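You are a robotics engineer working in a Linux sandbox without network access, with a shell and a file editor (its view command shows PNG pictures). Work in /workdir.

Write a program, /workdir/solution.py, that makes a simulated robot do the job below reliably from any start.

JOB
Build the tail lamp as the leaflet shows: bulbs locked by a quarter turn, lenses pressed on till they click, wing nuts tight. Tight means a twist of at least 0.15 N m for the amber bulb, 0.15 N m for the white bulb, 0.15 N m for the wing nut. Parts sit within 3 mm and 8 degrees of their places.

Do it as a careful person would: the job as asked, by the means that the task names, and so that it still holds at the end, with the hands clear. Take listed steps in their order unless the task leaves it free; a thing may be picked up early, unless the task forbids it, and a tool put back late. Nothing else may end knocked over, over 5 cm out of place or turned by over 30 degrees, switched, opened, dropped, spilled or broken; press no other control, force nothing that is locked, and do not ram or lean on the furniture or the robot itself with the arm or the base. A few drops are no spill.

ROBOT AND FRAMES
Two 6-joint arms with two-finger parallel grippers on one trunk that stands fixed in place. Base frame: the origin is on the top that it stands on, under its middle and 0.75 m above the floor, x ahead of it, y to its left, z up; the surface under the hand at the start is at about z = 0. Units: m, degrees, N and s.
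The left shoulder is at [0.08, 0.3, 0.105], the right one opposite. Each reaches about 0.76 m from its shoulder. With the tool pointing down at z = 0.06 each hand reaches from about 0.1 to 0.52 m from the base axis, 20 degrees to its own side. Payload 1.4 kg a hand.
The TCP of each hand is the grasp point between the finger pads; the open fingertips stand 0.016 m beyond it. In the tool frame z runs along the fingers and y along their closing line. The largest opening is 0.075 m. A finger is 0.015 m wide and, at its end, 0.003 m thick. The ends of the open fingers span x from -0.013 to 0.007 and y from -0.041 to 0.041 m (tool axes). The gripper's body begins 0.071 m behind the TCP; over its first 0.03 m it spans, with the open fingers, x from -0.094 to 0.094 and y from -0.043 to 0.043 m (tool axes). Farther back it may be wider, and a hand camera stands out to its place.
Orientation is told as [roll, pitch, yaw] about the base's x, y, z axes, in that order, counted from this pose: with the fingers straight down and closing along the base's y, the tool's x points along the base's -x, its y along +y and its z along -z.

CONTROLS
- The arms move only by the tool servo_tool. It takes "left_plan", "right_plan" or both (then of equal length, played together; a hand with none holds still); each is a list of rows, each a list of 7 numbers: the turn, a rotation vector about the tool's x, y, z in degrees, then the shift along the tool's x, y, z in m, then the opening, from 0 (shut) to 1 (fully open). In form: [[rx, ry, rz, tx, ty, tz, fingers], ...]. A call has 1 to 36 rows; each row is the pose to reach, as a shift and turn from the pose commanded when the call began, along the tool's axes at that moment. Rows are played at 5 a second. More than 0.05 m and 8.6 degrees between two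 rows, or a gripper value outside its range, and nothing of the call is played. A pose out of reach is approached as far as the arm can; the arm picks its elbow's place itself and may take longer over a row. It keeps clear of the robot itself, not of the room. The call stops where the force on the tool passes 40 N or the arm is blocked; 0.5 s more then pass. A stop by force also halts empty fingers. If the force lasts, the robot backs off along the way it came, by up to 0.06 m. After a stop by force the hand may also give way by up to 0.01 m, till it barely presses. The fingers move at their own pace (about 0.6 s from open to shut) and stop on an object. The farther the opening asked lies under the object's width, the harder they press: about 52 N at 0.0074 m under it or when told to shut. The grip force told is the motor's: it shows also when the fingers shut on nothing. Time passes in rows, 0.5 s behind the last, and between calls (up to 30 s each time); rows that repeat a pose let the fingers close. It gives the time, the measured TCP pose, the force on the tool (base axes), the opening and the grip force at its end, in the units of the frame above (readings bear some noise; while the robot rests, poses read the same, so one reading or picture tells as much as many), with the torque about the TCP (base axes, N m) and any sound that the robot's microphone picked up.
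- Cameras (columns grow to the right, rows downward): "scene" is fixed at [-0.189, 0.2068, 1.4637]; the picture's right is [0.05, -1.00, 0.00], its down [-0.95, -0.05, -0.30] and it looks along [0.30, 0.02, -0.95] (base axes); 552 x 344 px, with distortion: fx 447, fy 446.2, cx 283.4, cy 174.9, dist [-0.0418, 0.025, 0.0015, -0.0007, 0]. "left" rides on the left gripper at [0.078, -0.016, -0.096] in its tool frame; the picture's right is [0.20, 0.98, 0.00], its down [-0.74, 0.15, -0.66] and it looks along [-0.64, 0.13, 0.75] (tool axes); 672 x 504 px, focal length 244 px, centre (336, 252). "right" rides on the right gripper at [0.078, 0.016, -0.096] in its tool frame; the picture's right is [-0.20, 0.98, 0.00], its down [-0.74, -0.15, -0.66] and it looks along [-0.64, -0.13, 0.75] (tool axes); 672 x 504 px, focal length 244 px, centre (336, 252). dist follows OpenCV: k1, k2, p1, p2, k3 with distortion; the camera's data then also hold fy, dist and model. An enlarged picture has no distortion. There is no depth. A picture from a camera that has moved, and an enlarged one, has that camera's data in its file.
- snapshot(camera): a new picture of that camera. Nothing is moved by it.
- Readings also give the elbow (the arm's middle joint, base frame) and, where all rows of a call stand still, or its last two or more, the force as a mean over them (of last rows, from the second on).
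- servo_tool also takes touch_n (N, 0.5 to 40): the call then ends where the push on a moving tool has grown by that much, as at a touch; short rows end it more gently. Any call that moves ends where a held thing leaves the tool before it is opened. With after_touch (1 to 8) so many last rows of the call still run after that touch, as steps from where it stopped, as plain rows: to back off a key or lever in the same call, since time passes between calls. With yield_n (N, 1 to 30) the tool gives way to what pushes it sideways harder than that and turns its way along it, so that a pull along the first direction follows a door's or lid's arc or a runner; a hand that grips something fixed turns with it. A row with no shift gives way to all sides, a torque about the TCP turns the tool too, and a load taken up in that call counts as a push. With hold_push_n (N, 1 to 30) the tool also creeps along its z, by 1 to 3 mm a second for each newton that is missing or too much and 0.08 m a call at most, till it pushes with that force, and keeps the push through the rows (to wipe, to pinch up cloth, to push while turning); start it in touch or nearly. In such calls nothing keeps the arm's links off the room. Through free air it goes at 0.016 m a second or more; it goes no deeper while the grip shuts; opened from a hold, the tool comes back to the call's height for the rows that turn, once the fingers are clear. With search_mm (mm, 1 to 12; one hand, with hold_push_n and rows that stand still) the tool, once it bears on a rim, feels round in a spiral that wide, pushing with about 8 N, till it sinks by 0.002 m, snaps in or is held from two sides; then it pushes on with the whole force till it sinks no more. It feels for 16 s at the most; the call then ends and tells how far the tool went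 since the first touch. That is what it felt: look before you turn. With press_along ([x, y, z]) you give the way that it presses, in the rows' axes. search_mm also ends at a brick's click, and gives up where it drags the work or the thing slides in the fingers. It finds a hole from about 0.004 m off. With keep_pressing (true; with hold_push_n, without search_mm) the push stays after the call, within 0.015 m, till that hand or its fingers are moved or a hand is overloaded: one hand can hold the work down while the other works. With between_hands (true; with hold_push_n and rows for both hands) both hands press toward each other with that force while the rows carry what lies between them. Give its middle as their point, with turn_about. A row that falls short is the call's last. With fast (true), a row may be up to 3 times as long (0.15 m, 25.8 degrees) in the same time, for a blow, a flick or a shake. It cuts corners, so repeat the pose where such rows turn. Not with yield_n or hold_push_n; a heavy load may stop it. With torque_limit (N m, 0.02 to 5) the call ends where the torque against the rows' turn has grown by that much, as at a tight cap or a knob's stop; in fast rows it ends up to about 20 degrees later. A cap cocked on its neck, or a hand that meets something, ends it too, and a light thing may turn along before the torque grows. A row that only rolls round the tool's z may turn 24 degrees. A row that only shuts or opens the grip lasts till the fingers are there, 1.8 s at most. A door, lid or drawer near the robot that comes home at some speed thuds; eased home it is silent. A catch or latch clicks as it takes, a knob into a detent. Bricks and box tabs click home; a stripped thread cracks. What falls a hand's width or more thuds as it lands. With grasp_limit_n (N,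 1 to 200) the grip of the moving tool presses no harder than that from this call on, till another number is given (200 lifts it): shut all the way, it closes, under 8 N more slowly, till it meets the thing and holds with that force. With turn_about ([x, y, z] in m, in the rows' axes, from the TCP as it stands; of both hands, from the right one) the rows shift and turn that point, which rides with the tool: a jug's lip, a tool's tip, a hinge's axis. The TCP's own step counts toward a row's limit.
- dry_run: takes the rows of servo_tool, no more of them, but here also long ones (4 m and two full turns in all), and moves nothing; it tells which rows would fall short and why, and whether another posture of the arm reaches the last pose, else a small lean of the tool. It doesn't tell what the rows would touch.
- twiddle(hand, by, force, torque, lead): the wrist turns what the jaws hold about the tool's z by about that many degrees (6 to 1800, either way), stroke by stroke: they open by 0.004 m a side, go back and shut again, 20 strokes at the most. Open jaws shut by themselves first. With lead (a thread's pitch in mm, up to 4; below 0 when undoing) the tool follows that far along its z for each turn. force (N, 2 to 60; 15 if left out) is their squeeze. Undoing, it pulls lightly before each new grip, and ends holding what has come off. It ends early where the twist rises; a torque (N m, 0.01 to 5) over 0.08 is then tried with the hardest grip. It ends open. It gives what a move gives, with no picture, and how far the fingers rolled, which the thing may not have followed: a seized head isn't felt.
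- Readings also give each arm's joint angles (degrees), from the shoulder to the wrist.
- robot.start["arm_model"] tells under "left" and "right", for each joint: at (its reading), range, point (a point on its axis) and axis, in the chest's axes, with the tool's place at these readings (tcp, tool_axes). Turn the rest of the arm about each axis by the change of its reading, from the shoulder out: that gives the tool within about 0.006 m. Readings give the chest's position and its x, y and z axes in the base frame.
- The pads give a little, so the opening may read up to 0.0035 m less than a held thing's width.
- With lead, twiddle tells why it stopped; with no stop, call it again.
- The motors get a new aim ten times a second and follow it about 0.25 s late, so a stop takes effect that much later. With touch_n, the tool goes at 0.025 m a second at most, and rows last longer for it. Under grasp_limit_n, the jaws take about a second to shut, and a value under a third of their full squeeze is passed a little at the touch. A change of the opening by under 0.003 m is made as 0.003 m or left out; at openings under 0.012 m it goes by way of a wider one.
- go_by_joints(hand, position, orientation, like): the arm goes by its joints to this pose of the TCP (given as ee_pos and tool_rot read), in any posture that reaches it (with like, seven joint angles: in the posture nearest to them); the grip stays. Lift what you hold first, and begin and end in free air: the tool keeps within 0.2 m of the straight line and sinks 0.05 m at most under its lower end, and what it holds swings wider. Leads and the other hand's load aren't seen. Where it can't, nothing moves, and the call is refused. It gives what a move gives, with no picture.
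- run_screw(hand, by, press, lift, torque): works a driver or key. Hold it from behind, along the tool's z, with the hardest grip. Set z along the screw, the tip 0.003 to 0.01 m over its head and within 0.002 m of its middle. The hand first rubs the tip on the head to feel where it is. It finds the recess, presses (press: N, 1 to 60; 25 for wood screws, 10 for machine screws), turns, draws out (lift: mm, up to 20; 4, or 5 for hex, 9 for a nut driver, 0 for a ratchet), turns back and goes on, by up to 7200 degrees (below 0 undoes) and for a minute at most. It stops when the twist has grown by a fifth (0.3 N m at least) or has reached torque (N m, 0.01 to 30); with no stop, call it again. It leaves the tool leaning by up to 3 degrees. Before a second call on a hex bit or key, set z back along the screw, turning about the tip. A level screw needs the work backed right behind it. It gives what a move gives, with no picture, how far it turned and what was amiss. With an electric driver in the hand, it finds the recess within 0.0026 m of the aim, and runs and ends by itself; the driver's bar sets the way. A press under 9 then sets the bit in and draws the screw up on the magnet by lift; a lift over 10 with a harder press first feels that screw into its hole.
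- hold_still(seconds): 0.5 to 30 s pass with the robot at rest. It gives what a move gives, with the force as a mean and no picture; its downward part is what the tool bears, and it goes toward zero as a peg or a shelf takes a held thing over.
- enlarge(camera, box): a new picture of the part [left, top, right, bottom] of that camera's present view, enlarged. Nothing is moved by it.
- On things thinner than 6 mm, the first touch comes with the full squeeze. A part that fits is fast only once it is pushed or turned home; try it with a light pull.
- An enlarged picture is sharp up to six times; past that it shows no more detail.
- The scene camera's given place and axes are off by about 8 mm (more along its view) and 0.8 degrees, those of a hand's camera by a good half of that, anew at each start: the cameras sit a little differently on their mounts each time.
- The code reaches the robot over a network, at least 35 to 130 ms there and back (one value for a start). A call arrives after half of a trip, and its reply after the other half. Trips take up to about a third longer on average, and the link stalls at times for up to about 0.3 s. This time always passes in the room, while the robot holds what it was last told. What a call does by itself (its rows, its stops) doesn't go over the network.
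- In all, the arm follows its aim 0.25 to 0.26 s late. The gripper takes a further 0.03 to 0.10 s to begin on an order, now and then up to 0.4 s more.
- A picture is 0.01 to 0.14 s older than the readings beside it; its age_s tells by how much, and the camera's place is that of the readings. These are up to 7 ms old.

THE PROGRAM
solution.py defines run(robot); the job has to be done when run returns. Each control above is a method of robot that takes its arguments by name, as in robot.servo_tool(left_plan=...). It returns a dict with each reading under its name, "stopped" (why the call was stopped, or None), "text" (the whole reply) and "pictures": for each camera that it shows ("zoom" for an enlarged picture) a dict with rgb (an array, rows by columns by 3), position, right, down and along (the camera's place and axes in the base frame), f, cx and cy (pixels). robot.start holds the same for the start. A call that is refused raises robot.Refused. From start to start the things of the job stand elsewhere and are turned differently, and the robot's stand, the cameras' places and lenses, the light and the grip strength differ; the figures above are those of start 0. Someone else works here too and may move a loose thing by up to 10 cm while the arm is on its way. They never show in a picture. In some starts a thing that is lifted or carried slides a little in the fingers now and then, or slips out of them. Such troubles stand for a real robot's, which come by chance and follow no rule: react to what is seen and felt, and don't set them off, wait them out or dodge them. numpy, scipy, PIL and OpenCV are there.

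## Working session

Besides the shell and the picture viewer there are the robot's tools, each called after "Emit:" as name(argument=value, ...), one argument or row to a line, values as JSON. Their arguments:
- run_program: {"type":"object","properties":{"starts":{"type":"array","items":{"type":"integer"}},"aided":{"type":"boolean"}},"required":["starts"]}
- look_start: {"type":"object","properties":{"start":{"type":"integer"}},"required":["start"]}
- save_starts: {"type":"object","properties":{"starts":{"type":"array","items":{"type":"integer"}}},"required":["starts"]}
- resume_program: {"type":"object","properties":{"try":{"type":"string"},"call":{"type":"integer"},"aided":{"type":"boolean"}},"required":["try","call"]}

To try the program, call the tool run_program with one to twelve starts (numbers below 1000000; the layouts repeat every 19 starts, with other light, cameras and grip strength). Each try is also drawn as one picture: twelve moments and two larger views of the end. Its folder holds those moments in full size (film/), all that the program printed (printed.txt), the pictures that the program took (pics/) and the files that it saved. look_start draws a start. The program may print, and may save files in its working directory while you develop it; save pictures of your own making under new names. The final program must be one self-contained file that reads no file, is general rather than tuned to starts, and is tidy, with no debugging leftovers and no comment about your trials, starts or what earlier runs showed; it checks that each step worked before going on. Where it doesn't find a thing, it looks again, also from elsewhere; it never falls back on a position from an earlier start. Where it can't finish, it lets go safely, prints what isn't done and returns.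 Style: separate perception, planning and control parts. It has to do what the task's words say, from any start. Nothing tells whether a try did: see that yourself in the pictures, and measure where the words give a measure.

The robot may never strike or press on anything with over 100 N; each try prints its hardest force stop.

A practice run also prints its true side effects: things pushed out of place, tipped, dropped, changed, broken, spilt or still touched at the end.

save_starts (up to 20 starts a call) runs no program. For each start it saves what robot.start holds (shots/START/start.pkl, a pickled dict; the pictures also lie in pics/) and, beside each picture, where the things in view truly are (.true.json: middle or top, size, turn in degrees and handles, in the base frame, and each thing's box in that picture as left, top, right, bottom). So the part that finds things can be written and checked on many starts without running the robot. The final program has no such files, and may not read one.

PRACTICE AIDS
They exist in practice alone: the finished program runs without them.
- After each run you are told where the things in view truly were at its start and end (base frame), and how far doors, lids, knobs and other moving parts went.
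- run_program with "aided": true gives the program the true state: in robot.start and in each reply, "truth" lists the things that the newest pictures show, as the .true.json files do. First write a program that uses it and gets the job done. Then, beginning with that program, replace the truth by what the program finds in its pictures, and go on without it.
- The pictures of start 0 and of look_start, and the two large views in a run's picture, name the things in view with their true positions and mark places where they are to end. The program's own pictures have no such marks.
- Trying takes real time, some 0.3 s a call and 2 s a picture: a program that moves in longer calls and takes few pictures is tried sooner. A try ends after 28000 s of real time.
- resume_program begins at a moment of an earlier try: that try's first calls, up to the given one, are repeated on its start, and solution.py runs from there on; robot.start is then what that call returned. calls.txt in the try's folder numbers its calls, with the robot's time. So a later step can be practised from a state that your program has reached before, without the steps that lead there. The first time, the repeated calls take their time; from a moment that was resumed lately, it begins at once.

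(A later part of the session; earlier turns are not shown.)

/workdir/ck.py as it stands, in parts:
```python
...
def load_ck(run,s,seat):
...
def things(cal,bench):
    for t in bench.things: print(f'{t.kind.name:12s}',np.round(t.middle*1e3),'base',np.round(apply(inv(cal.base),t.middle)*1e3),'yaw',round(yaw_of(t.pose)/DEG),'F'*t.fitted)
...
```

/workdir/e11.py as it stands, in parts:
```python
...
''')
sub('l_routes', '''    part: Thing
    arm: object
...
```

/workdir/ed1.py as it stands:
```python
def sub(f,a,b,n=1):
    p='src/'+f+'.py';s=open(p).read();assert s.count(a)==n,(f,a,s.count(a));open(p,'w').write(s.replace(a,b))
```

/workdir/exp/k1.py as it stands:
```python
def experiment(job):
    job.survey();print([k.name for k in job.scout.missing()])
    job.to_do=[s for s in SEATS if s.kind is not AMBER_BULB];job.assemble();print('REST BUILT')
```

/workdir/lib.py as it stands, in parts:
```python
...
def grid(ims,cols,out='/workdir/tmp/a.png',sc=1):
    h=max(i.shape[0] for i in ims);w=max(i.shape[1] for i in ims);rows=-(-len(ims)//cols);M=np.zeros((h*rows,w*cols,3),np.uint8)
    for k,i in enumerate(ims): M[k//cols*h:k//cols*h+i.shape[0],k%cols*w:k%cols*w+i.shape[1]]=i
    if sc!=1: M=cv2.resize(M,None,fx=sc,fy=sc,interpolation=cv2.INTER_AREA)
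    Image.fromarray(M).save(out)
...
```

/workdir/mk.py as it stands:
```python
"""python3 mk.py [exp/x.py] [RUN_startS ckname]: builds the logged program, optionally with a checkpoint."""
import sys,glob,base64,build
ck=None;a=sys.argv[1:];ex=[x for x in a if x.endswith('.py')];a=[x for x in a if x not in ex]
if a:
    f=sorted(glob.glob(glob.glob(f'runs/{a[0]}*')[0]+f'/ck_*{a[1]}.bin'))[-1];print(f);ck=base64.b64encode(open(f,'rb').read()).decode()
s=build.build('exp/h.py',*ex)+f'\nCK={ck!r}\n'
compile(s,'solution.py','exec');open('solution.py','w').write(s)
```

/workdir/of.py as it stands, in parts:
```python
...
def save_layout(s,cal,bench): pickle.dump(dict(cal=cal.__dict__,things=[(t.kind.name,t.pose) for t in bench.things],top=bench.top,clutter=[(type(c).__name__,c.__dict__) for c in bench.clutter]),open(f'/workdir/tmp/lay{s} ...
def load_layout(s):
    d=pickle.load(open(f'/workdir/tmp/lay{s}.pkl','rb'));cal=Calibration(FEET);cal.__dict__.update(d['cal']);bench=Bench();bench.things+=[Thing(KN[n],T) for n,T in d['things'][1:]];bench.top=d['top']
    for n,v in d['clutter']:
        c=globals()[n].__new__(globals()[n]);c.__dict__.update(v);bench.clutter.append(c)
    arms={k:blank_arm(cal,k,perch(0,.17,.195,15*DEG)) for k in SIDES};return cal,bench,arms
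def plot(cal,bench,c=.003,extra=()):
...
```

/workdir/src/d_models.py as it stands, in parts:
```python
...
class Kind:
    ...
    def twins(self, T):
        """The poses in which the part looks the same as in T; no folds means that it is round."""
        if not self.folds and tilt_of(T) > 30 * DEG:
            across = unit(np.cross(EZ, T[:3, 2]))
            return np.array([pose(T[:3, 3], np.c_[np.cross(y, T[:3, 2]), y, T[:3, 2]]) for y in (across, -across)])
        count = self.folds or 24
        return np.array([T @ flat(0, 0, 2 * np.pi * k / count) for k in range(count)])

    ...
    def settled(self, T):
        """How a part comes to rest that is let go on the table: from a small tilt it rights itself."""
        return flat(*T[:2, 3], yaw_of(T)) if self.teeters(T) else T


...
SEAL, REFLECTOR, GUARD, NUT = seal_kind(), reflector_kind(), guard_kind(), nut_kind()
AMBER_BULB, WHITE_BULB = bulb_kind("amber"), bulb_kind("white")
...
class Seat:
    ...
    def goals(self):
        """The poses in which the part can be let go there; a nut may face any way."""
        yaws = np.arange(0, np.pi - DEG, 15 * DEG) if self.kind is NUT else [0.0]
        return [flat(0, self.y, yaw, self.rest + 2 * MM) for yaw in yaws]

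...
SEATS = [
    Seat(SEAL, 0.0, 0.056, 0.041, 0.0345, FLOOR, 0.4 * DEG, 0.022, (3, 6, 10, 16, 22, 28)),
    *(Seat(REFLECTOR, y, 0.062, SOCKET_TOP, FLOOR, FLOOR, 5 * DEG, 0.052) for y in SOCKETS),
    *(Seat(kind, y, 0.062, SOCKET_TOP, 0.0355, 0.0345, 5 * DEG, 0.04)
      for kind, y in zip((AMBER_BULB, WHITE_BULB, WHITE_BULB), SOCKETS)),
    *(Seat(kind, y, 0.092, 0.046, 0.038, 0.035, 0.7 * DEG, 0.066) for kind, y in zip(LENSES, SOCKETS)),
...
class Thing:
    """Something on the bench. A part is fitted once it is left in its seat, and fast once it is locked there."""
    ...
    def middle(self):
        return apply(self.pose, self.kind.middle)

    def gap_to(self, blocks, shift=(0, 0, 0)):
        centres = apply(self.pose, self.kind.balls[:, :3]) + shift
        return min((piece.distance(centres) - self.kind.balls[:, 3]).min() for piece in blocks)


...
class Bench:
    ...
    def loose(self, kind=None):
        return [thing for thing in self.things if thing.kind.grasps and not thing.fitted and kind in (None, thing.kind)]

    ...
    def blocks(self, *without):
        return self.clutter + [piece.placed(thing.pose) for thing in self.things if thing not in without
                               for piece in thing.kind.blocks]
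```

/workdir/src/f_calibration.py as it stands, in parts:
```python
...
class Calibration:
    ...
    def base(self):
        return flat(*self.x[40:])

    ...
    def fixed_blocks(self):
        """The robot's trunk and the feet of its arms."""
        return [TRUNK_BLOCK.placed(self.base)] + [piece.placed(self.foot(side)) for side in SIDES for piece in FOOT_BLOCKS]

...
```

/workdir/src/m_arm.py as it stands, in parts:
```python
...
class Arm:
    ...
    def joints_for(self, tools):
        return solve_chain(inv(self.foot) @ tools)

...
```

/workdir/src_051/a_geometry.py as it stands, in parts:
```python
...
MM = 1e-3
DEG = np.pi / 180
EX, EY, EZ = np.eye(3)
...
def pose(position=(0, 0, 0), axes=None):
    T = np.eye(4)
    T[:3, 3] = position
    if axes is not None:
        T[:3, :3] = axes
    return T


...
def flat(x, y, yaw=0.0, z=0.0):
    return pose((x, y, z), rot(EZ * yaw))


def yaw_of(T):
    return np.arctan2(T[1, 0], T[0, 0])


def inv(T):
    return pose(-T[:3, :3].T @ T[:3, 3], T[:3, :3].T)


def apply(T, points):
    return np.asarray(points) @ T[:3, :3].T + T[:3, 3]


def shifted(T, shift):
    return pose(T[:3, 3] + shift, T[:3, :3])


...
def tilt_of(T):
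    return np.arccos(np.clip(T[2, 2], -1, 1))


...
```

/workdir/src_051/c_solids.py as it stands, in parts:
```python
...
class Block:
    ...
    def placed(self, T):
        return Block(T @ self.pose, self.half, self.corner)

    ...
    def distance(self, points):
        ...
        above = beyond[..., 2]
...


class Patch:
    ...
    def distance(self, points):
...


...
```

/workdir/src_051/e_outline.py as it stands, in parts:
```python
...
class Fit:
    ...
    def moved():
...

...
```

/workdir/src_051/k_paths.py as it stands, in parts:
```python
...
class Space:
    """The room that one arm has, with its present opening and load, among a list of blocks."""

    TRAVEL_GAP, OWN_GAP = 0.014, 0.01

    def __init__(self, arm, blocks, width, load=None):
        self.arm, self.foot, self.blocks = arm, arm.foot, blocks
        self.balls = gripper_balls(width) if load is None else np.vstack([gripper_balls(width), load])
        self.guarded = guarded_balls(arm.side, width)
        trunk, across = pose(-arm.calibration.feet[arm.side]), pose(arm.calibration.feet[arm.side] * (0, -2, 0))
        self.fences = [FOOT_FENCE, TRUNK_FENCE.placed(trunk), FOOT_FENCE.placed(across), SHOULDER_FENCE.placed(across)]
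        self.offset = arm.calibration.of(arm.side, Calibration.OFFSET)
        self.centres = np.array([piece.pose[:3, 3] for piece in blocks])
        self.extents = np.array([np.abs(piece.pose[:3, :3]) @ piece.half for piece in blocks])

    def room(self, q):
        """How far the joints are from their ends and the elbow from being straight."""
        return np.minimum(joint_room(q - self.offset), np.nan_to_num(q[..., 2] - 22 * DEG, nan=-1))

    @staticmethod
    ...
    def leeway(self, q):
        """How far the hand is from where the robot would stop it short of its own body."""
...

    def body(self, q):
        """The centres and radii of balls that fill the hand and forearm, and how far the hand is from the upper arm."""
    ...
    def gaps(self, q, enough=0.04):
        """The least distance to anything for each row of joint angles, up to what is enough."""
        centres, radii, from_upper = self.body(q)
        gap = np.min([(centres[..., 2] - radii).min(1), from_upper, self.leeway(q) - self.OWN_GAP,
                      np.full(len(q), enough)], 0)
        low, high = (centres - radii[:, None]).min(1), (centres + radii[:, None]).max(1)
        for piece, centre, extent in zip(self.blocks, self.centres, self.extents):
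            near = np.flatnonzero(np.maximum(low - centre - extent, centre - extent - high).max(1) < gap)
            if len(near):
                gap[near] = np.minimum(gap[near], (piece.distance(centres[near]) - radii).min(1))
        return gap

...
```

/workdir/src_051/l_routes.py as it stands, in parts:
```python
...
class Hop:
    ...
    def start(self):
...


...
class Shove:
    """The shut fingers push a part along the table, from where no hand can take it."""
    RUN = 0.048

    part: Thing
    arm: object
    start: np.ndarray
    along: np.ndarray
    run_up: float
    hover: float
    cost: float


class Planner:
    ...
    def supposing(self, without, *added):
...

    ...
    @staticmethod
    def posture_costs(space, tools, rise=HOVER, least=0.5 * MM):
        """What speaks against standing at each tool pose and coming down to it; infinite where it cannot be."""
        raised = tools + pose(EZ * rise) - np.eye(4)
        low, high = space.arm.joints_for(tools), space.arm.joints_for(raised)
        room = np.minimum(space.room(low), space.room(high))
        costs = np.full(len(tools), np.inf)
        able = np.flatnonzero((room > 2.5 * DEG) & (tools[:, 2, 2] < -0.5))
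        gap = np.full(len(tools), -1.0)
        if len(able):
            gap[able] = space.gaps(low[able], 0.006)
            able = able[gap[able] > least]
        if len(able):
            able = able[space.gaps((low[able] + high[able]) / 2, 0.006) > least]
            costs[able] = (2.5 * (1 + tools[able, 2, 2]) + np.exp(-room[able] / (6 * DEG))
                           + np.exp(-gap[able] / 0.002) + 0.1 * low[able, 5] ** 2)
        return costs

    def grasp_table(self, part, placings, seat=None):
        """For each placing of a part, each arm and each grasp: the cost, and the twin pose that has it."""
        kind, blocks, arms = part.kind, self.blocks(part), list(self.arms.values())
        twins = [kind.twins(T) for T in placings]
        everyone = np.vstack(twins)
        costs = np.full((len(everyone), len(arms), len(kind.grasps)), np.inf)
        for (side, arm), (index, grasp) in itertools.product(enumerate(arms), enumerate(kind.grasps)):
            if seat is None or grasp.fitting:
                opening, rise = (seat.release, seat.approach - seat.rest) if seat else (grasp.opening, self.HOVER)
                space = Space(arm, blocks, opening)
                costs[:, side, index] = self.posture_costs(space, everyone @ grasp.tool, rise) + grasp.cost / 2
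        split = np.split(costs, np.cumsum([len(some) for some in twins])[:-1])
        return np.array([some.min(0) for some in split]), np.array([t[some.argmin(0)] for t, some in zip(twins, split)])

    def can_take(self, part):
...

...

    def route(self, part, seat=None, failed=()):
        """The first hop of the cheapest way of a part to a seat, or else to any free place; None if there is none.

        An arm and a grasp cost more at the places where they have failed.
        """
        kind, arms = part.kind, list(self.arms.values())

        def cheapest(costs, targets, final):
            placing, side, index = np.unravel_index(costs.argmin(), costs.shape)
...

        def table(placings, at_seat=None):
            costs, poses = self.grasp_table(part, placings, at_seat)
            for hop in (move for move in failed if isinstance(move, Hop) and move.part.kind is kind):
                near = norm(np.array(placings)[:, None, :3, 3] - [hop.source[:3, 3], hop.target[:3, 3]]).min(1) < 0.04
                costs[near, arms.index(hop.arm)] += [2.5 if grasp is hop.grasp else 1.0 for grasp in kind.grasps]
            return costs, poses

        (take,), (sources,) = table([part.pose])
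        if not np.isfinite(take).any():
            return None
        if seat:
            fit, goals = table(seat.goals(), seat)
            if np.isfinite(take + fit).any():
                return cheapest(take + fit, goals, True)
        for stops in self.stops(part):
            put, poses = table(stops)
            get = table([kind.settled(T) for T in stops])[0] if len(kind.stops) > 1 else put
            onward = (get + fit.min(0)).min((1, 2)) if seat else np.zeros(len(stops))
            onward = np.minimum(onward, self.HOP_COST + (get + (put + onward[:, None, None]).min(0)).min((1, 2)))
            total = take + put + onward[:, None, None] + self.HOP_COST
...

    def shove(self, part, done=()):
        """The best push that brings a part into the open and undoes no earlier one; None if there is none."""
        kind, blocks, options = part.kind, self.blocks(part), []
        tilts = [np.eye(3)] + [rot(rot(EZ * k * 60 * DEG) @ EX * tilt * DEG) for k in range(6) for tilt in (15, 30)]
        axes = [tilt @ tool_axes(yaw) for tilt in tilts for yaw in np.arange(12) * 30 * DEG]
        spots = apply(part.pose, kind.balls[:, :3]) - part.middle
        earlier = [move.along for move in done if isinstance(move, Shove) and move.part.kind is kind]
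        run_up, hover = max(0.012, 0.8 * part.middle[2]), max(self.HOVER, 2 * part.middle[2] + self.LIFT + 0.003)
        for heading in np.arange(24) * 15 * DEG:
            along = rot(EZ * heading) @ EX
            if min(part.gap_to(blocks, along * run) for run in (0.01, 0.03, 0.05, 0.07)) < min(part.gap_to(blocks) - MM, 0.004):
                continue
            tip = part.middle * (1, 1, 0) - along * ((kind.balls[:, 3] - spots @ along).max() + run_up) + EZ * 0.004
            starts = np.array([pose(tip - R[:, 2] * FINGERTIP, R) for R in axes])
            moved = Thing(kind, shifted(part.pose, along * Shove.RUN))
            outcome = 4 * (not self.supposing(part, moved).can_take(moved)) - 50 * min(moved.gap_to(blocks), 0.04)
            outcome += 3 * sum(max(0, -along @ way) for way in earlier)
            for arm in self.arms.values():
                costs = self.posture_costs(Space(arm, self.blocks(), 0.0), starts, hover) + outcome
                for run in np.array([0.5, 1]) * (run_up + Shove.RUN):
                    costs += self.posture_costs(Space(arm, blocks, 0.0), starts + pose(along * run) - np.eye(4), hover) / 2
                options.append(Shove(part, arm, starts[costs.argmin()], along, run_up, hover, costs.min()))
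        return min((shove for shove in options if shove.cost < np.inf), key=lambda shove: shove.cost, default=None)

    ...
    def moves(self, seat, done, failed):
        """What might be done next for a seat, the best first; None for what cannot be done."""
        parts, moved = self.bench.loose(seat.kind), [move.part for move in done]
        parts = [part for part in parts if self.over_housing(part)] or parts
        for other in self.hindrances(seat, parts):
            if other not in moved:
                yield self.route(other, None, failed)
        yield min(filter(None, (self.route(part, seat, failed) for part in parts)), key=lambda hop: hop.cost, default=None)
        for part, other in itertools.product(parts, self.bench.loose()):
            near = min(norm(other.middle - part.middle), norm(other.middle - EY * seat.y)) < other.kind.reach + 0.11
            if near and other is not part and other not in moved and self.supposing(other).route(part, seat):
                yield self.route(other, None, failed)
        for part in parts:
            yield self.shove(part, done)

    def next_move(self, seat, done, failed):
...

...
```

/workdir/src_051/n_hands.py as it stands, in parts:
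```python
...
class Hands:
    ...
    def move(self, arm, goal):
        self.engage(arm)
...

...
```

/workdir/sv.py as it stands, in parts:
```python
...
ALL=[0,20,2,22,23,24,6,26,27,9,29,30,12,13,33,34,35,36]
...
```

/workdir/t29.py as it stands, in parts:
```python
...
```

```bash
cd /workdir && cat > t80.py <<'EOF'
"""map of where a part can be taken (L,R,B) near the robot: python3 t80.py kind yaw"""
from ck import *
cal,bench,arms,pl=load_ck('051',92,0)
cal.x[:40]=cal.prior[:40]
for a in arms.values(): a.correction=np.eye(4)
bench.things=bench.things[:1];bench.clutter=[]
def show(kind,yaw):
    print(kind.name,yaw);ys=np.arange(.46,-.01,-.02)
    print('     '+''.join(f'{y*100:3.0f}' for y in ys))
    for x in np.arange(.22,-.07,-.02):
        row=''
        for y in ys:
            T=flat(0,0,yaw*DEG)@kind.rests[0];t=Thing(kind,cal.base@shifted(T,(np.r_[x,y,0]-apply(T,kind.middle))*(1,1,0)))
            if t.gap_to([b for b in cal.fixed_blocks()])<0: row+='  #';continue
            c=np.isfinite(pl.grasp_table(t,[t.pose])[0][0]).any(1);row+='  '+'.LRB'[c[0]+2*c[1]]
        print(f'{x*100:4.0f} '+row,flush=True)
if __name__=='__main__':
    for a in sys.argv[1:]:
        k,y=a.split(':');show(globals()[k],float(y))
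EOF
(python3 t80.py REFLECTOR:0 RED_LENS:20 > tmp/o1.txt & python3 t80.py WHITE_BULB:0 NUT:40 > tmp/o2.txt; wait); cat tmp/o1.txt tmp/o2.txt
```

```text
reflector 0.0
      46 44 42 40 38 36 34 32 30 28 26 24 22 20 18 16 14 12 10  8  6  4  2 -0
  22   L  L  L  L  L  L  L  B  B  B  B  B  B  B  B  B  B  B  B  B  B  B  B  B
  20   L  L  L  L  L  L  L  B  B  B  B  B  B  B  B  B  B  B  B  B  B  B  B  B
  18   L  L  L  L  L  L  L  L  L  L  B  B  B  B  B  B  B  B  B  B  B  B  B  B
  16   L  L  L  L  L  L  L  .  .  .  B  B  B  B  B  B  B  B  B  B  B  B  B  B
  14   L  L  L  L  L  .  .  .  .  .  .  R  B  B  B  B  B  B  B  B  B  B  B  B
  12   L  L  L  #  #  #  #  #  #  #  #  #  #  #  B  B  B  B  B  B  B  B  B  B
  10   L  L  #  #  #  #  #  #  #  #  #  #  #  #  #  B  B  B  B  B  B  B  B  B
   8   L  L  #  #  #  #  #  #  #  #  #  #  #  #  #  B  B  B  B  B  B  B  B  B
   6   L  L  #  #  #  #  #  #  #  #  #  #  #  #  #  B  B  B  B  B  L  L  #  #
   4   L  L  #  #  #  #  #  #  #  #  #  #  #  #  #  .  B  B  B  L  L  #  #  #
   2   L  L  #  #  #  #  #  #  #  #  #  #  #  #  #  .  B  B  L  .  #  #  #  #
   0   L  L  L  #  #  #  #  #  #  #  #  #  #  #  L  L  L  B  L  L  #  #  #  #
  -2   L  L  L  L  .  .  .  .  .  .  .  .  .  L  L  L  L  L  L  L  #  #  #  #
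  -4   L  L  L  L  L  .  .  .  .  .  .  .  L  L  L  L  L  L  L  L  #  #  #  #
  -6   L  L  L  L  L  L  L  L  L  L  L  L  L  L  L  L  B  B  B  L  L  #  #  #
red lens 20.0
      46 44 42 40 38 36 34 32 30 28 26 24 22 20 18 16 14 12 10  8  6  4  2 -0
  22   L  L  L  L  L  L  L  B  B  B  B  B  B  B  B  B  B  B  B  B  B  B  B  B
  20   L  L  L  L  L  L  B  B  B  B  B  B  B  B  B  B  B  B  B  B  B  B  B  B
  18   L  L  L  L  L  L  L  L  L  B  B  B  B  B  B  B  B  B  B  B  B  B  B  B
  16   L  L  L  L  L  .  .  .  .  .  .  B  B  B  B  B  B  B  B  B  B  B  B  B
  14   L  L  L  L  .  .  .  .  .  .  .  .  L  L  B  B  B  B  B  B  B  B  B  B
  12   L  L  #  #  #  #  #  #  #  #  #  #  #  #  #  B  B  B  B  B  B  B  B  B
  10   L  .  #  #  #  #  #  #  #  #  #  #  #  #  #  B  B  B  B  B  L  L  L  B
   8   L  .  #  #  #  #  #  #  #  #  #  #  #  #  #  B  B  B  B  L  L  L  L  .
   6   L  .  #  #  #  #  #  #  #  #  #  #  #  #  #  .  .  L  L  L  L  .  #  #
   4   L  L  #  #  #  #  #  #  #  #  #  #  #  #  #  .  .  L  L  .  #  #  #  #
   2   L  L  #  #  #  #  #  #  #  #  #  #  #  #  #  .  L  L  L  #  #  #  #  #
   0   L  L  #  #  #  #  #  #  #  #  #  #  #  #  #  L  L  L  L  #  #  #  #  #
  -2   L  L  L  .  .  .  .  .  .  .  .  .  .  L  L  L  L  L  L  #  #  #  #  #
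  -4   L  L  L  L  L  .  .  .  .  .  .  .  .  L  L  L  B  B  L  L  #  #  #  #
  -6   L  L  L  L  L  L  L  L  L  L  .  .  L  L  L  L  B  B  L  L  #  #  #  #
white bulb 0.0
      46 44 42 40 38 36 34 32 30 28 26 24 22 20 18 16 14 12 10  8  6  4  2 -0
  22   L  L  L  L  L  L  L  L  L  B  B  B  B  B  B  B  B  B  B  B  B  B  B  B
  20   L  L  L  L  L  L  L  L  L  B  B  B  B  B  B  B  B  B  B  B  B  B  B  B
  18   L  L  L  L  L  L  L  L  L  L  B  B  B  B  B  B  B  B  B  B  B  B  B  B
  16   L  L  L  L  L  L  L  L  L  L  B  B  B  B  B  B  B  B  B  B  B  B  B  B
  14   L  L  L  L  L  L  L  L  .  L  L  B  B  B  B  B  B  B  B  B  B  B  B  B
  12   L  L  L  #  #  #  #  #  #  #  #  #  #  #  B  B  B  B  B  B  B  B  B  B
  10   L  L  L  #  #  #  #  #  #  #  #  #  #  #  B  B  B  B  B  B  B  B  B  B
   8   L  L  .  #  #  #  #  #  #  #  #  #  #  #  .  B  B  B  B  B  B  B  B  B
   6   L  L  .  #  #  #  #  #  #  #  #  #  #  #  .  .  B  B  B  B  B  .  .  #
   4   L  L  .  #  #  #  #  #  #  #  #  #  #  #  .  L  B  B  B  B  .  #  #  #
   2   L  L  L  #  #  #  #  #  #  #  #  #  #  #  L  L  B  B  B  .  .  #  #  #
   0   L  L  L  #  #  #  #  #  #  #  #  #  #  #  L  L  B  B  B  .  #  #  #  #
  -2   L  L  L  L  L  .  .  .  .  .  .  .  L  L  L  L  L  B  L  .  #  #  #  #
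  -4   L  L  L  L  L  .  .  .  .  .  .  .  L  L  L  L  L  B  L  L  #  #  #  #
  -6   L  L  L  L  L  L  L  .  .  .  L  L  L  L  L  L  L  L  L  L  .  #  #  #
wing nut 40.0
      46 44 42 40 38 36 34 32 30 28 26 24 22 20 18 16 14 12 10  8  6  4  2 -0
  22   L  L  L  L  L  L  L  L  L  L  B  B  B  B  B  B  B  B  B  B  B  B  B  B
  20   L  L  L  L  L  L  L  L  L  L  L  B  B  B  B  B  B  B  B  B  B  B  B  B
  18   L  L  L  L  L  L  L  L  L  L  L  B  B  B  B  B  B  B  B  B  B  B  B  B
  16   L  L  L  L  L  L  L  .  .  .  .  B  B  B  B  B  B  B  B  B  B  B  B  B
  14   L  L  L  L  .  .  .  .  .  .  .  .  B  B  B  B  B  B  B  B  B  B  B  B
  12   L  L  .  .  .  .  .  .  .  .  .  .  .  L  B  B  B  B  B  B  B  B  B  B
  10   L  .  .  #  #  #  #  #  #  #  #  #  #  #  B  B  B  B  B  B  B  B  B  R
   8   L  .  .  #  #  #  #  #  #  #  #  #  #  #  .  B  B  B  B  B  .  .  .  .
   6   L  .  .  #  #  #  #  #  #  #  #  #  #  #  .  L  B  B  L  .  .  .  .  .
   4   L  .  .  #  #  #  #  #  #  #  #  #  #  #  .  L  L  .  .  .  .  #  #  #
   2   L  L  .  #  #  #  #  #  #  #  #  #  #  #  .  .  .  L  .  .  #  #  #  #
   0   L  L  .  .  .  .  .  .  .  .  .  .  .  .  .  .  L  L  .  .  #  #  #  #
  -2   L  L  L  .  .  .  .  .  .  .  .  .  .  .  .  L  L  .  .  .  #  #  #  #
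  -4   L  L  L  L  .  .  .  .  .  .  .  .  L  L  L  L  L  .  .  .  .  #  #  #
  -6   L  L  L  L  L  .  .  .  .  .  .  L  L  L  L  L  L  .  .  .  .  .  #  #
```

```bash
cd /workdir && cat > t81.py <<'EOF'
from ck import *
def why(pl,part):
    cal=pl.calibration;k=part.kind;names={}
    groups={'trunk':cal.fixed_blocks()[:1],'feet':cal.fixed_blocks()[1:],'clutter':pl.bench.clutter,**{t.kind.name+str(i):[b.placed(t.pose) for b in t.kind.blocks] for i,t in enumerate(pl.bench.things) if t is not part}}
    for arm in pl.arms.values():
        arm.correction=np.eye(4);rows=[]
        for gi,g in enumerate(k.grasps):
            tools=k.twins(part.pose)@g.tool;sp=Space(arm,pl.blocks(part),g.opening)
            q=arm.joints_for(tools);qh=arm.joints_for(tools+pose(EZ*.035)-np.eye(4));room=np.minimum(sp.room(q),sp.room(qh))
            for j in np.flatnonzero((room>0)&(tools[:,2,2]<-.5)):
                c,r,fu=sp.body(q[j:j+1]);d={n:min((b.distance(c[0])-r).min() for b in B) for n,B in groups.items() if B};d['upper']=fu[0];d['leeway']=sp.leeway(q[j:j+1])[0]-.01;d['table']=(c[0,:,2]-r).min()+.005;d['room']=(room[j]/DEG-2.5)*2e-3
                s=sorted(d.items(),key=lambda e:e[1]);rows.append((s[0][1],gi,np.round(q[j]/DEG),[(n,round(float(v)*1e3,1)) for n,v in s[:3]]))
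        for r in sorted(rows,key=lambda r:-r[0])[:4]: print(arm.side,*r[1:])
if __name__=='__main__':
    cal,bench,arms,pl=load_ck('053',94,4);p=bench.loose(REFLECTOR)[0];p.pose=flat(-.150,.185)
    print(apply(inv(cal.base),p.middle)*1e3);why(pl,p)
    cal,bench,arms,pl=load_ck('053',56,6);p=bench.loose(WHITE_BULB)[0];print(apply(inv(cal.base),p.middle)*1e3,yaw_of(inv(cal.base)@p.pose)/DEG);why(pl,p)
    grid([plot(cal,bench,.0015)],1)
EOF
python3 t81.py
```

```text
[ 31.54 -71.31   7.  ]
left 4 [-75.  35.  94.  60. -30. -72.] [('trunk', -14.3), ('leeway', -11.5), ('housing0', 5.7)]
left 0 [-87.  26.  97.  58.  -1. -87.] [('trunk', -14.7), ('leeway', -13.9), ('clutter', -1.5)]
left 4 [-76.  43.  80.  73. -27. -57.] [('trunk', -15.1), ('leeway', -5.0), ('table', 10.1)]
left 4 [-74.  27. 108.  47. -31. -88.] [('leeway', -16.2), ('trunk', -11.5), ('housing0', 8.9)]
right 5 [ 78. -25. 154.  25.  35. -48.] [('leeway', -4.8), ('table', 9.0), ('trunk', 10.2)]
right 4 [ 65. -21. 158.  32.  29. 114.] [('trunk', -10.6), ('leeway', -5.3), ('room', 6.7)]
right 3 [ 90. -23. 149.  28.  15. -26.] [('trunk', -11.1), ('leeway', -3.9), ('table', 9.5)]
right 5 [ 75. -16. 146.  36.  41. -70.] [('leeway', -12.6), ('trunk', 2.2), ('table', 9.0)]
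[ 37.69 143.34  11.33] 74.54995809176341
left 47 [-79. -14. 142.  58. -27.  61.] [('bulb holder3', -0.6), ('table', 5.8), ('leeway', 21.4)]
left 37 [-112.  -22.  146.   56.   -2.   84.] [('bulb holder3', -2.9), ('trunk', 1.2), ('table', 11.4)]
left 79 [-131.  -11.  145.   55.   16.   63.] [('bulb holder3', -3.1), ('clutter', 1.4), ('table', 10.0)]
left 58 [-89. -18. 143.  61. -21. 107.] [('bulb holder3', -3.2), ('trunk', 4.1), ('table', 9.4)]
right 80 [79. 38. 84. 57. 21. 95.] [('leeway', -13.8), ('bulb holder3', -4.5), ('table', 10.0)]
right 38 [ 87.  39.  76.  65.   1. 103.] [('leeway', -16.1), ('trunk', -12.9), ('bulb holder3', -4.3)]
right 36 [83. 39. 78. 52. 15. 40.] [('leeway', -17.5), ('trunk', -14.8), ('bulb holder3', -0.6)]
right 45 [ 85.  39.  76.  52.  24. -20.] [('leeway', -20.6), ('trunk', -0.6), ('bulb holder3', 3.0)]
```

```bash
cd /workdir && cat > t82.py <<'EOF'
"""one part displaced by up to 10 cm (only hard cases are printed): python3 t82.py from to"""
from of import *
def case(seed):
    r=np.random.default_rng(seed);s=(ALL+[56])[r.integers(19)];cal,bench,arms=load_layout(s)
    i=r.choice([1,2,3,4,5,6,7,8,9,11,12]);seat=SEATS[i]
    for done in SEATS[:i]:
        L=bench.loose(done.kind)
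        if L: p=L[r.integers(len(L))];p.pose=flat(0,done.y,0,done.home);p.fitted=True
    L=bench.loose(seat.kind)
    if not L: return
    p=L[0];bench.things=[t for t in bench.things if t not in L[1:]];T=p.pose
    if T[2,3]>.003 and tilt_of(T)<.3: return
    for _ in range(100):
        a=r.uniform(0,6.28);p.pose=shifted(T,np.r_[np.cos(a),np.sin(a),0]*r.uniform(.04,.1))
        if p.gap_to([b for b in bench.blocks(p)+cal.fixed_blocks() if not isinstance(b,Patch) or b.height!=.05])>.004 and cv2.pointPolygonTest(np.float32(bench.top),p.middle[:2].tolist(),True)>.04: return s,cal,bench,arms,seat,p
def play(s,cal,bench,arms,seat,part):
    pl=Planner(bench,cal,arms);o='';done=[]
    for k in range(8):
        m=pl.next_move(seat,done,[])
        if m is None: return o+'XXX'
        done.append(m);p=m.part;o+=('' if p is part else '['+p.kind.name+']')+m.arm.side[0]
        if isinstance(m,Shove): o+='SHOVE ';p.pose=shifted(p.pose,m.along*Shove.RUN);continue
        g=Space(m.arm,pl.blocks(p),m.grasp.opening).gaps(m.arm.joints_for(m.start[None]))[0]
        o+=f"{[x is m.grasp for x in p.kind.grasps].index(True)}"+(f'!{g*1e3:.1f}' if g<.0005 else '')+' '
        if m.final: return o
        p.pose=p.kind.settled(m.target)
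    return o+'LOOP XXX'
if __name__=='__main__':
    n=0;A=sys.argv[1:]
    for seed in (map(int,A[1:]) if A[0]=='-' else range(int(A[0]),int(A[1]))):
        c=case(seed)
        if not c: continue
        s,cal,bench,arms,seat,p=c;n+=1
        if Planner(bench,cal,arms).can_take(p): continue
        at=np.round(apply(inv(cal.base),p.middle)[:2]*1e3);print(seed,'L',s%19,p.kind.name,at,play(*c),flush=True)
    print('cases',n)
EOF
python3 t29.py 56 2>&1 | tail -1; python3 - <<'EOF'
from ck import *
cal,bench,arms,pl=load_ck('052',56,0);save_layout(56,cal,bench)
EOF
(timeout 550 python3 t82.py 0 500 > tmp/o1.txt & timeout 550 python3 t82.py 500 1000 > tmp/o2.txt; wait); cat tmp/o1.txt tmp/o2.txt
```

```text
IndexError: list index out of range
31 L 10 wing nut [  69. -178.] lSHOVE lSHOVE r10 l0 
46 L 9 wing nut [219. 290.] lSHOVE lSHOVE l16 r8 l0 
59 L 14 amber lens [ 142. -254.] rSHOVE l3 l1 
69 L 1 amber lens [ 149. -368.] rSHOVE r4 l1 
72 L 18 wing nut [ 206. -223.] rSHOVE r13 r9 r0 
83 L 14 amber bulb [76. -7.] rSHOVE l18 l9 
87 L 11 amber lens [ 149. -268.] [white lens]r0 rSHOVE l3 l1 
100 L 14 wing nut [  99. -158.] rSHOVE r16 r10 l0 
122 L 16 wing nut [ 161. -268.] rSHOVE r8 l0 
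125 L 8 wing nut [252. -27.] lSHOVE r11 l0 
137 L 9 wing nut [127. 286.] XXX
145 L 9 amber lens [ 35. 104.] lSHOVE l0 
146 L 16 white lens [ 154. -242.] rSHOVE r6 r0 
147 L 1 wing nut [ -19. -166.] rSHOVE rSHOVE rSHOVE r13 l10 r0 
161 L 18 white bulb [144. 265.] lSHOVE l79 l11 
179 L 18 wing nut [ 268. -194.] rSHOVE r11 r0 
216 L 18 wing nut [ 134. -347.] rSHOVE rSHOVE r17 r8 r0 
236 L 10 wing nut [ 141. -256.] rSHOVE r12 l8 r1 
245 L 18 white bulb [-15.  99.] lSHOVE XXX
249 L 13 wing nut [ 209. -173.] rSHOVE r12 l8 r0 
258 L 9 amber bulb [126. 343.] lSHOVE l68 l7 
289 L 12 wing nut [257. 223.] lSHOVE l16 r8 l0 
304 L 14 amber lens [ 142. -327.] rSHOVE rSHOVE r1 
329 L 12 reflector [134. 269.] lSHOVE l4 l1 
330 L 9 wing nut [137. 339.] lSHOVE lSHOVE lSHOVE l12 r8 l0 
340 L 1 wing nut [ -17. -184.] rSHOVE rSHOVE rSHOVE rSHOVE r9 r1 
358 L 14 amber lens [ 146. -344.] rSHOVE r4 l1 
387 L 6 amber bulb [ 61. -56.] rSHOVE r16 r7 
417 L 3 wing nut [68. 19.] XXX
438 L 17 wing nut [ 263. -100.] lSHOVE r15 r10 l0 
444 L 13 wing nut [ 209. -209.] rSHOVE r12 l8 r0 
481 L 10 wing nut [ 174. -250.] rSHOVE r12 l8 r1 
cases 494
508 L 9 wing nut [186. 298.] lSHOVE lSHOVE l12 r8 l0 
531 L 10 wing nut [ 163. -252.] rSHOVE r12 l8 r1 
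557 L 10 wing nut [ 165. -256.] rSHOVE r10 l0 
581 L 1 amber lens [ 147. -357.] rSHOVE r4 l1 
598 L 1 wing nut [249. -41.] rSHOVE l9 r0 
606 L 13 white lens [ 171. -317.] rSHOVE r2 
629 L 13 wing nut [ 211. -215.] rSHOVE r16 l8 r0 
639 L 16 wing nut [ 234. -182.] rSHOVE r14 l10 r0 
662 L 7 reflector [31. 74.] rSHOVE l3 l0 
666 L 16 white lens [ 158. -362.] rSHOVE r4 r0 
703 L 18 white bulb [151. 247.] lSHOVE l38 l9 
749 L 4 wing nut [260. -13.] rSHOVE r13 l10 r0 
791 L 1 wing nut [248. -45.] lSHOVE l9 r0 
798 L 8 amber bulb [123. 291.] XXX
832 L 13 wing nut [ 218. -206.] rSHOVE r14 l10 r0 
834 L 18 white bulb [ 11. 173.] lSHOVE l31 l7 
838 L 3 wing nut [65. 31.] XXX
842 L 7 amber lens [ 70. -71.] rSHOVE l2 
854 L 1 wing nut [ 88. -62.] rSHOVE r9 r1 
858 L 2 wing nut [ 126. -239.] rSHOVE r8 r0 
865 L 1 wing nut [   8. -104.] rSHOVE rSHOVE r13 l10 l0 
924 L 13 wing nut [ 212. -201.] rSHOVE r14 l10 r0 
948 L 12 amber lens [  -1. -107.] rSHOVE r7 l1 
955 L 0 reflector [136. 263.] lSHOVE lSHOVE l4 l0 
cases 486
```

```bash
cd /workdir && cat > e12.py <<'EOF'
from ed1 import sub
sub('k_paths','''    """The room that one arm has, with its present opening and load, among a list of blocks."""

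    TRAVEL_GAP, OWN_GAP = 0.014, 0.01

    def __init__(self, arm, blocks, width, load=None):
        self.arm, self.foot, self.blocks = arm, arm.foot, blocks
''','''    """The room that one arm has, with its present opening and load, among a list of blocks.

    In cramped work the hand may brush a block, and come nearer to where the robot would stop it.
    """

    TRAVEL_GAP = 0.014

    def __init__(self, arm, blocks, width, load=None, cramped=False):
        self.arm, self.foot, self.blocks = arm, arm.foot, blocks
        self.own_gap, self.brush = (2.5 * MM, 2.5 * MM) if cramped else (10 * MM, 0.0)
''')
sub('k_paths','self.OWN_GAP','self.own_gap')
sub('k_paths','(piece.distance(centres[near]) - radii).min(1))','(piece.distance(centres[near]) - radii).min(1) + self.brush)')
sub('l_routes','''    def posture_costs(space, tools, rise=HOVER, least=0.5 * MM):''','''    def posture_costs(space, tools, rise=HOVER):''')
sub('l_routes','''        costs = np.full(len(tools), np.inf)
        able = np.flatnonzero((room > 2.5 * DEG) & (tools[:, 2, 2] < -0.5))
        gap = np.full(len(tools), -1.0)
''','''        costs, gap, least = np.full(len(tools), np.inf), np.full(len(tools), -1.0), 0.5 * MM
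        able = np.flatnonzero((room > 2.5 * DEG) & (tools[:, 2, 2] < -0.5))
''')
sub('l_routes','def grasp_table(self, part, placings, seat=None):','def grasp_table(self, part, placings, seat=None, cramped=False):')
sub('l_routes','space = Space(arm, blocks, opening)\n','space = Space(arm, blocks, opening, cramped=cramped)\n')
sub('l_routes','def route(self, part, seat=None, failed=()):','def route(self, part, seat=None, failed=(), cramped=False):')
sub('l_routes','''        def table(placings, at_seat=None):
            costs, poses = self.grasp_table(part, placings, at_seat)
''','''        def table(placings, **options):
            costs, poses = self.grasp_table(part, placings, **options)
''')
sub('l_routes','table([part.pose])\n','table([part.pose], cramped=cramped)\n')
sub('l_routes','table(seat.goals(), seat)','table(seat.goals(), seat=seat)')
sub('l_routes','''    hover: float
    cost: float
''','''    hover: float
    frees: bool
    cost: float
''')
sub('l_routes','''    def shove(self, part, done=()):
        """The best push that brings a part into the open and undoes no earlier one; None if there is none."""''','''    def shove(self, part, done, failed):
        """The best push that brings a part into the open, undoes no earlier one and is unlike those that failed."""''')
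sub('l_routes','''        earlier = [move.along for move in done if isinstance(move, Shove) and move.part.kind is kind]
''','''        done, failed = ([move for move in moves if isinstance(move, Shove) and move.part.kind is kind]
                        for moves in (done, failed))
''')
sub('l_routes','''            outcome = 4 * (not self.supposing(part, moved).can_take(moved)) - 50 * min(moved.gap_to(blocks), 0.04)
            outcome += 3 * sum(max(0, -along @ way) for way in earlier)
''','''            frees = self.supposing(part, moved).can_take(moved)
            outcome = (4 * (not frees) - 50 * min(moved.gap_to(blocks), 0.04)
                       + 3 * sum(max(0, -along @ shove.along) for shove in done)
                       + 1.5 * sum(along @ shove.along > 0.9 for shove in failed))
''')
sub('l_routes','along, run_up, hover, costs.min()))','along, run_up, hover, frees, costs.min()))')
sub('l_routes','''        for part in parts:
            yield self.shove(part, done)
''','''        shoves = [shove for shove in (self.shove(part, done, failed) for part in parts) if shove]
        yield from (shove for shove in shoves if shove.frees)
        if len(failed) < 4 or not shoves:
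            yield from (self.route(part, seat, failed, cramped=True) for part in parts)
        yield from shoves
''')
EOF
python3 e12.py; grep -n "OWN_GAP" src/*.py exp/h.py; python3 t82.py - 137 245 417 798 838 31 46 147 216 304 330 340 508 865 955
```

```text
137 L 9 wing nut [127. 286.] XXX
245 L 18 white bulb [-15.  99.] lSHOVE XXX
417 L 3 wing nut [68. 19.] XXX
798 L 8 amber bulb [123. 291.] XXX
838 L 3 wing nut [65. 31.] XXX
31 L 10 wing nut [  69. -178.] lSHOVE lSHOVE r10 l0 
46 L 9 wing nut [219. 290.] lSHOVE lSHOVE l16 r8 l0 
147 L 1 wing nut [ -19. -166.] rSHOVE rSHOVE rSHOVE r13 l10 r0 
216 L 18 wing nut [ 134. -347.] rSHOVE rSHOVE r17 r8 r0 
304 L 14 amber lens [ 142. -327.] rSHOVE rSHOVE r1 
330 L 9 wing nut [137. 339.] lSHOVE lSHOVE lSHOVE l12 r8 l0 
340 L 1 wing nut [ -17. -184.] rSHOVE rSHOVE rSHOVE rSHOVE r9 r1 
508 L 9 wing nut [186. 298.] lSHOVE lSHOVE l12 r8 l0 
865 L 1 wing nut [   8. -104.] rSHOVE rSHOVE r13 l10 l0 
955 L 0 reflector [136. 263.] lSHOVE lSHOVE l4 l0 
cases 15
```

```bash
cd /workdir && cat > t83.py <<'EOF'
from t81 import *
from t82 import case,play
cal,bench,arms,pl=load_ck('053',94,4);p=bench.loose(REFLECTOR)[0];p.pose=flat(-.150,.185)
for a in arms.values(): a.correction=np.eye(4)
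print(play(0,cal,bench,arms,SEATS[3],p))
cal,bench,arms,pl=load_ck('053',56,6);p=bench.loose(WHITE_BULB)[0]
for a in arms.values(): a.correction=np.eye(4)
print(play(0,cal,bench,arms,SEATS[6],p))
for seed in (137,417,798,838):
    s,cal,bench,arms,seat,p=case(seed);print(seed);why(Planner(bench,cal,arms),p)
EOF
python3 t83.py | cut -c1-150
```

```text
r5!-4.8 r0 
lSHOVE l54 l9 
137
left 10 [ -7.   7. 139.  66.  -1.  -2.] [('guard2', -37.2), ('upper', -32.9), ('red lens7', -29.4)]
left 14 [ -9. -31. 153.  60.  -0.  -4.] [('feet', -51.7), ('upper', -50.1), ('leeway', -41.8)]
left 12 [ -8. -11. 146.  62.  -1.  -3.] [('upper', -53.9), ('leeway', -33.3), ('feet', -32.8)]
left 8 [ -7.  14. 136.  68.  -1.  -2.] [('guard2', -56.0), ('red lens7', -47.0), ('white bulb14', -37.4)]
417
left 9 [-83. -15. 148.  13. -11.  13.] [('trunk', -30.6), ('leeway', -24.1), ('table', 6.4)]
left 11 [-85. -11. 142.  20.  -9.  13.] [('trunk', -35.7), ('leeway', -24.8), ('table', 6.3)]
left 13 [-87.   2. 127.  36.  -5.  12.] [('trunk', -36.6), ('leeway', -25.5), ('table', 6.2)]
left 15 [-89.  15. 112.  52.  -1.  11.] [('trunk', -38.3), ('leeway', -32.6), ('table', 6.1)]
right 12 [86. 39. 81. 75.  3.  6.] [('leeway', -29.7), ('trunk', -14.5), ('table', 6.2)]
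right 14 [ 87.  25. 100.  56.   1.   7.] [('leeway', -30.5), ('trunk', -16.6), ('table', 6.1)]
right 16 [ 88.   7. 122.  31.  -2.   9.] [('trunk', -34.5), ('leeway', -31.3), ('table', 6.3)]
798
left 62 [-33.  -2. 142.  67.  -2.  38.] [('leeway', -7.5), ('feet', -3.4), ('table', 6.4)]
left 69 [ 24.  -6. 146.  68.  -4. -49.] [('feet', -13.3), ('leeway', -13.3), ('upper', -12.5)]
left 77 [-52.  -6. 146.  68.   3.  48.] [('leeway', -18.3), ('feet', -11.7), ('upper', -11.1)]
left 20 [-18. -19. 147.  68. -11.  57.] [('leeway', -19.7), ('feet', -17.6), ('upper', -17.4)]
right 4 [ 78.  43.  82.   9.  22. -18.] [('leeway', -30.3), ('feet', -28.3), ('table', -0.2)]
right 6 [ 79.  48.  68.  25.  18. -20.] [('feet', -41.3), ('leeway', -40.4), ('table', 7.1)]
right 8 [ 80.  53.  55.  38.  16. -21.] [('leeway', -46.4), ('feet', -46.2), ('table', 7.3)]
right 53 [ 85.  59.  42.  53.   4. -47.] [('leeway', -70.3), ('feet', -58.8), ('trunk', -3.7)]
838
left 9 [-84. -19. 150.  14. -11.  13.] [('trunk', -26.4), ('leeway', -17.4), ('table', 6.4)]
left 11 [-85. -14. 144.  21.  -9.  13.] [('trunk', -34.6), ('leeway', -18.2), ('table', 6.3)]
left 13 [-88.  -1. 130.  36.  -5.  12.] [('trunk', -41.3), ('leeway', -24.2), ('table', 6.2)]
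left 15 [-90.  13. 116.  52.  -1.  11.] [('trunk', -43.3), ('leeway', -32.7), ('table', 6.1)]
right 12 [87. 42. 76. 77.  3.  7.] [('leeway', -23.5), ('trunk', -21.5), ('room', 2.8)]
right 14 [87. 27. 96. 57.  1.  8.] [('leeway', -24.5), ('trunk', -13.2), ('table', 6.1)]
right 16 [ 89.  10. 119.  32.  -2.   9.] [('trunk', -38.7), ('leeway', -25.6), ('table', 6.3)]
```

```bash
cd /workdir && python3 mk.py exp/k1.py
```

```text
(no output)
```

Emit:
run_program(
  starts=[56,94],
)

```text
start 56: the program ran to its end; ended at 2913 s after 1555 calls; force stops 0; side effects: none; picture: runs/054_start56/film.png
truly, at the start (base frame, m): lens seal middle [0.29, 0.071, 0.014], turned -45.0 degrees; reflector middle [0.103, -0.027, 0.007], turned -141.0 degrees; reflector middle [0.375, -0.294, 0.007], turned 154.0 degrees; reflector middle [0.137, -0.146, 0.007], turned 48.0 degrees; wire guard middle [0.464, -0.113, 0.032], turned -48.0 degrees; amber bulb middle [0.055, 0.031, 0.011], turned -135.0 degrees; white bulb middle [0.053, 0.14, 0.011], turned -163.0 degrees; white bulb middle [0.187, 0.184, 0.011], turned 61.0 degrees; amber lens middle [0.39, -0.393, 0.026], turned 59.0 degrees; red lens middle [0.584, -0.282, 0.026], turned -162.0 degrees; white lens middle [0.46, -0.262, 0.026], turned -153.0 degrees; wing nut middle [0.164, -0.27, 0.007], turned -108.0 degrees; wing nut middle [0.289, -0.253, 0.007], turned -90.0 degrees; tail lamp leaflet middle [0.47, 0.094, 0.133], turned -45.0 degrees
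truly, at the end (base frame, m): wire guard middle [0.283, -0.1, 0.064], turned -45.0 degrees; amber bulb middle [0.055, 0.031, 0.011], turned -135.0 degrees; amber lens middle [0.239, -0.055, 0.061], turned 135.0 degrees; red lens middle [0.283, -0.099, 0.061], turned 135.0 degrees; white lens middle [0.327, -0.143, 0.061], turned 136.0 degrees; wing nut middle [0.372, -0.188, 0.044], turned -59.0 degrees; cross pin middle [0.619, -0.505, 0.015], turned -45.0 degrees
['amber bulb']
REST BUILT

start 94: the program ran to its end; ended at 3040 s after 1674 calls; force stops 0; side effects: none; picture: runs/054_start94/film.png
truly, at the start (base frame, m): lens seal middle [0.29, 0.071, 0.014], turned -45.0 degrees; reflector middle [0.103, -0.027, 0.007], turned -141.0 degrees; reflector middle [0.375, -0.294, 0.007], turned 154.0 degrees; wire guard middle [0.464, -0.113, 0.032], turned -48.0 degrees; amber bulb middle [0.055, 0.031, 0.011], turned -135.0 degrees; white bulb middle [0.053, 0.14, 0.011], turned -163.0 degrees; white bulb middle [0.187, 0.184, 0.011], turned 61.0 degrees; amber lens middle [0.39, -0.393, 0.026], turned 59.0 degrees; red lens middle [0.584, -0.282, 0.026], turned -162.0 degrees; white lens middle [0.46, -0.262, 0.026], turned -153.0 degrees; wing nut middle [0.164, -0.27, 0.007], turned -108.0 degrees; wing nut middle [0.289, -0.253, 0.007], turned -90.0 degrees; tail lamp leaflet middle [0.47, 0.102, 0.133], turned -46.0 degrees; slider block middle [0.675, -0.449, 0.009], turned -45.0 degrees; slider block middle [0.718, -0.407, 0.009], turned -45.0 degrees; rubber boot middle [0.693, -0.58, 0.025], turned -45.0 degrees
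truly, at the end (base frame, m): lens seal middle [0.282, -0.099, 0.034], turned -45.0 degrees; wire guard middle [0.282, -0.1, 0.064], turned -45.0 degrees; amber bulb middle [0.055, 0.031, 0.011], turned -135.0 degrees; amber lens middle [0.239, -0.055, 0.061], turned 135.0 degrees; red lens middle [0.283, -0.099, 0.061], turned 135.0 degrees; white lens middle [0.327, -0.143, 0.061], turned 135.0 degrees; wing nut middle [0.372, -0.188, 0.044], turned -49.0 degrees; wing nut middle [0.194, -0.01, 0.044], turned -76.0 degrees; cross pin middle [0.619, -0.505, 0.015], turned -45.0 degrees
['amber bulb']
REST BUILT
```

```bash
cd /workdir; cp -r src src_054; python3 sm.py 054 56 94 | cut -c1-900; for s in 56 94; do grep -E ">> fill" runs/054_start$s/out.txt | awk '{printf "%s@%s ", $5,$2}'; echo; grep -c "stroke wing" runs/054_start$s/out.txt; done
```

```text
56(L18) [6@337] 345shove 359shove [7@448] 453search amber lens[- [12@1099] 1103shove 1126search wing nut[-16 1134shove 1145search wing nut[-16 1236<<servo_tool stopped in row 6 (right hand): the held thing left the tool; the commanded pose is now the measu 1236:sink:stopped in row 6 (right hand): the held thing left the tool; 1242search wing nut[-13 1249shove 1260search wing nut[-91 1475:stroke:the right hand met something END 1555 2913.2s rss347 real2741
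94(L18) [4@196] 260peck [11@621] 711peck 722peck 737peck 751peck 1084<<servo_tool right hand out of reach, approached as far as the arm can: row 1 (row 1: the arm can't take that 1084:close_on:the arm could not follow 1105:close_on:the fingers closed to 0 mm on the wing nut 1130:close_on:the fingers closed to 0 mm on the wing nut 1154:close_on:the fingers closed to 0 mm on the wing nut 1206:close_on:the fingers closed to 4 mm on the wing nut [12@1295] 1299shove 1320search wing nut[-16 1331shove 1338:come_down:the wing nut is not where it was 1352shove 1363search wing nut[-15 1380shove 1392search wing nut[-17 1399shove 1410search wing nut[-15 END 1674 3039.8s rss345 real2880
seal@145.3 reflector@212.3 reflector@257.2 reflector@295.0 white@409.9 white@523.4 amber@747.8 red@811.0 white@889.2 guard@935.6 wing@984.1 wing@2052.7 
39
seal@141.5 reflector@196.1 reflector@235.9 reflector@275.5 white@401.7 white@536.2 amber@691.1 red@748.7 white@826.5 guard@879.6 wing@917.9 wing@2301.8 
42
```

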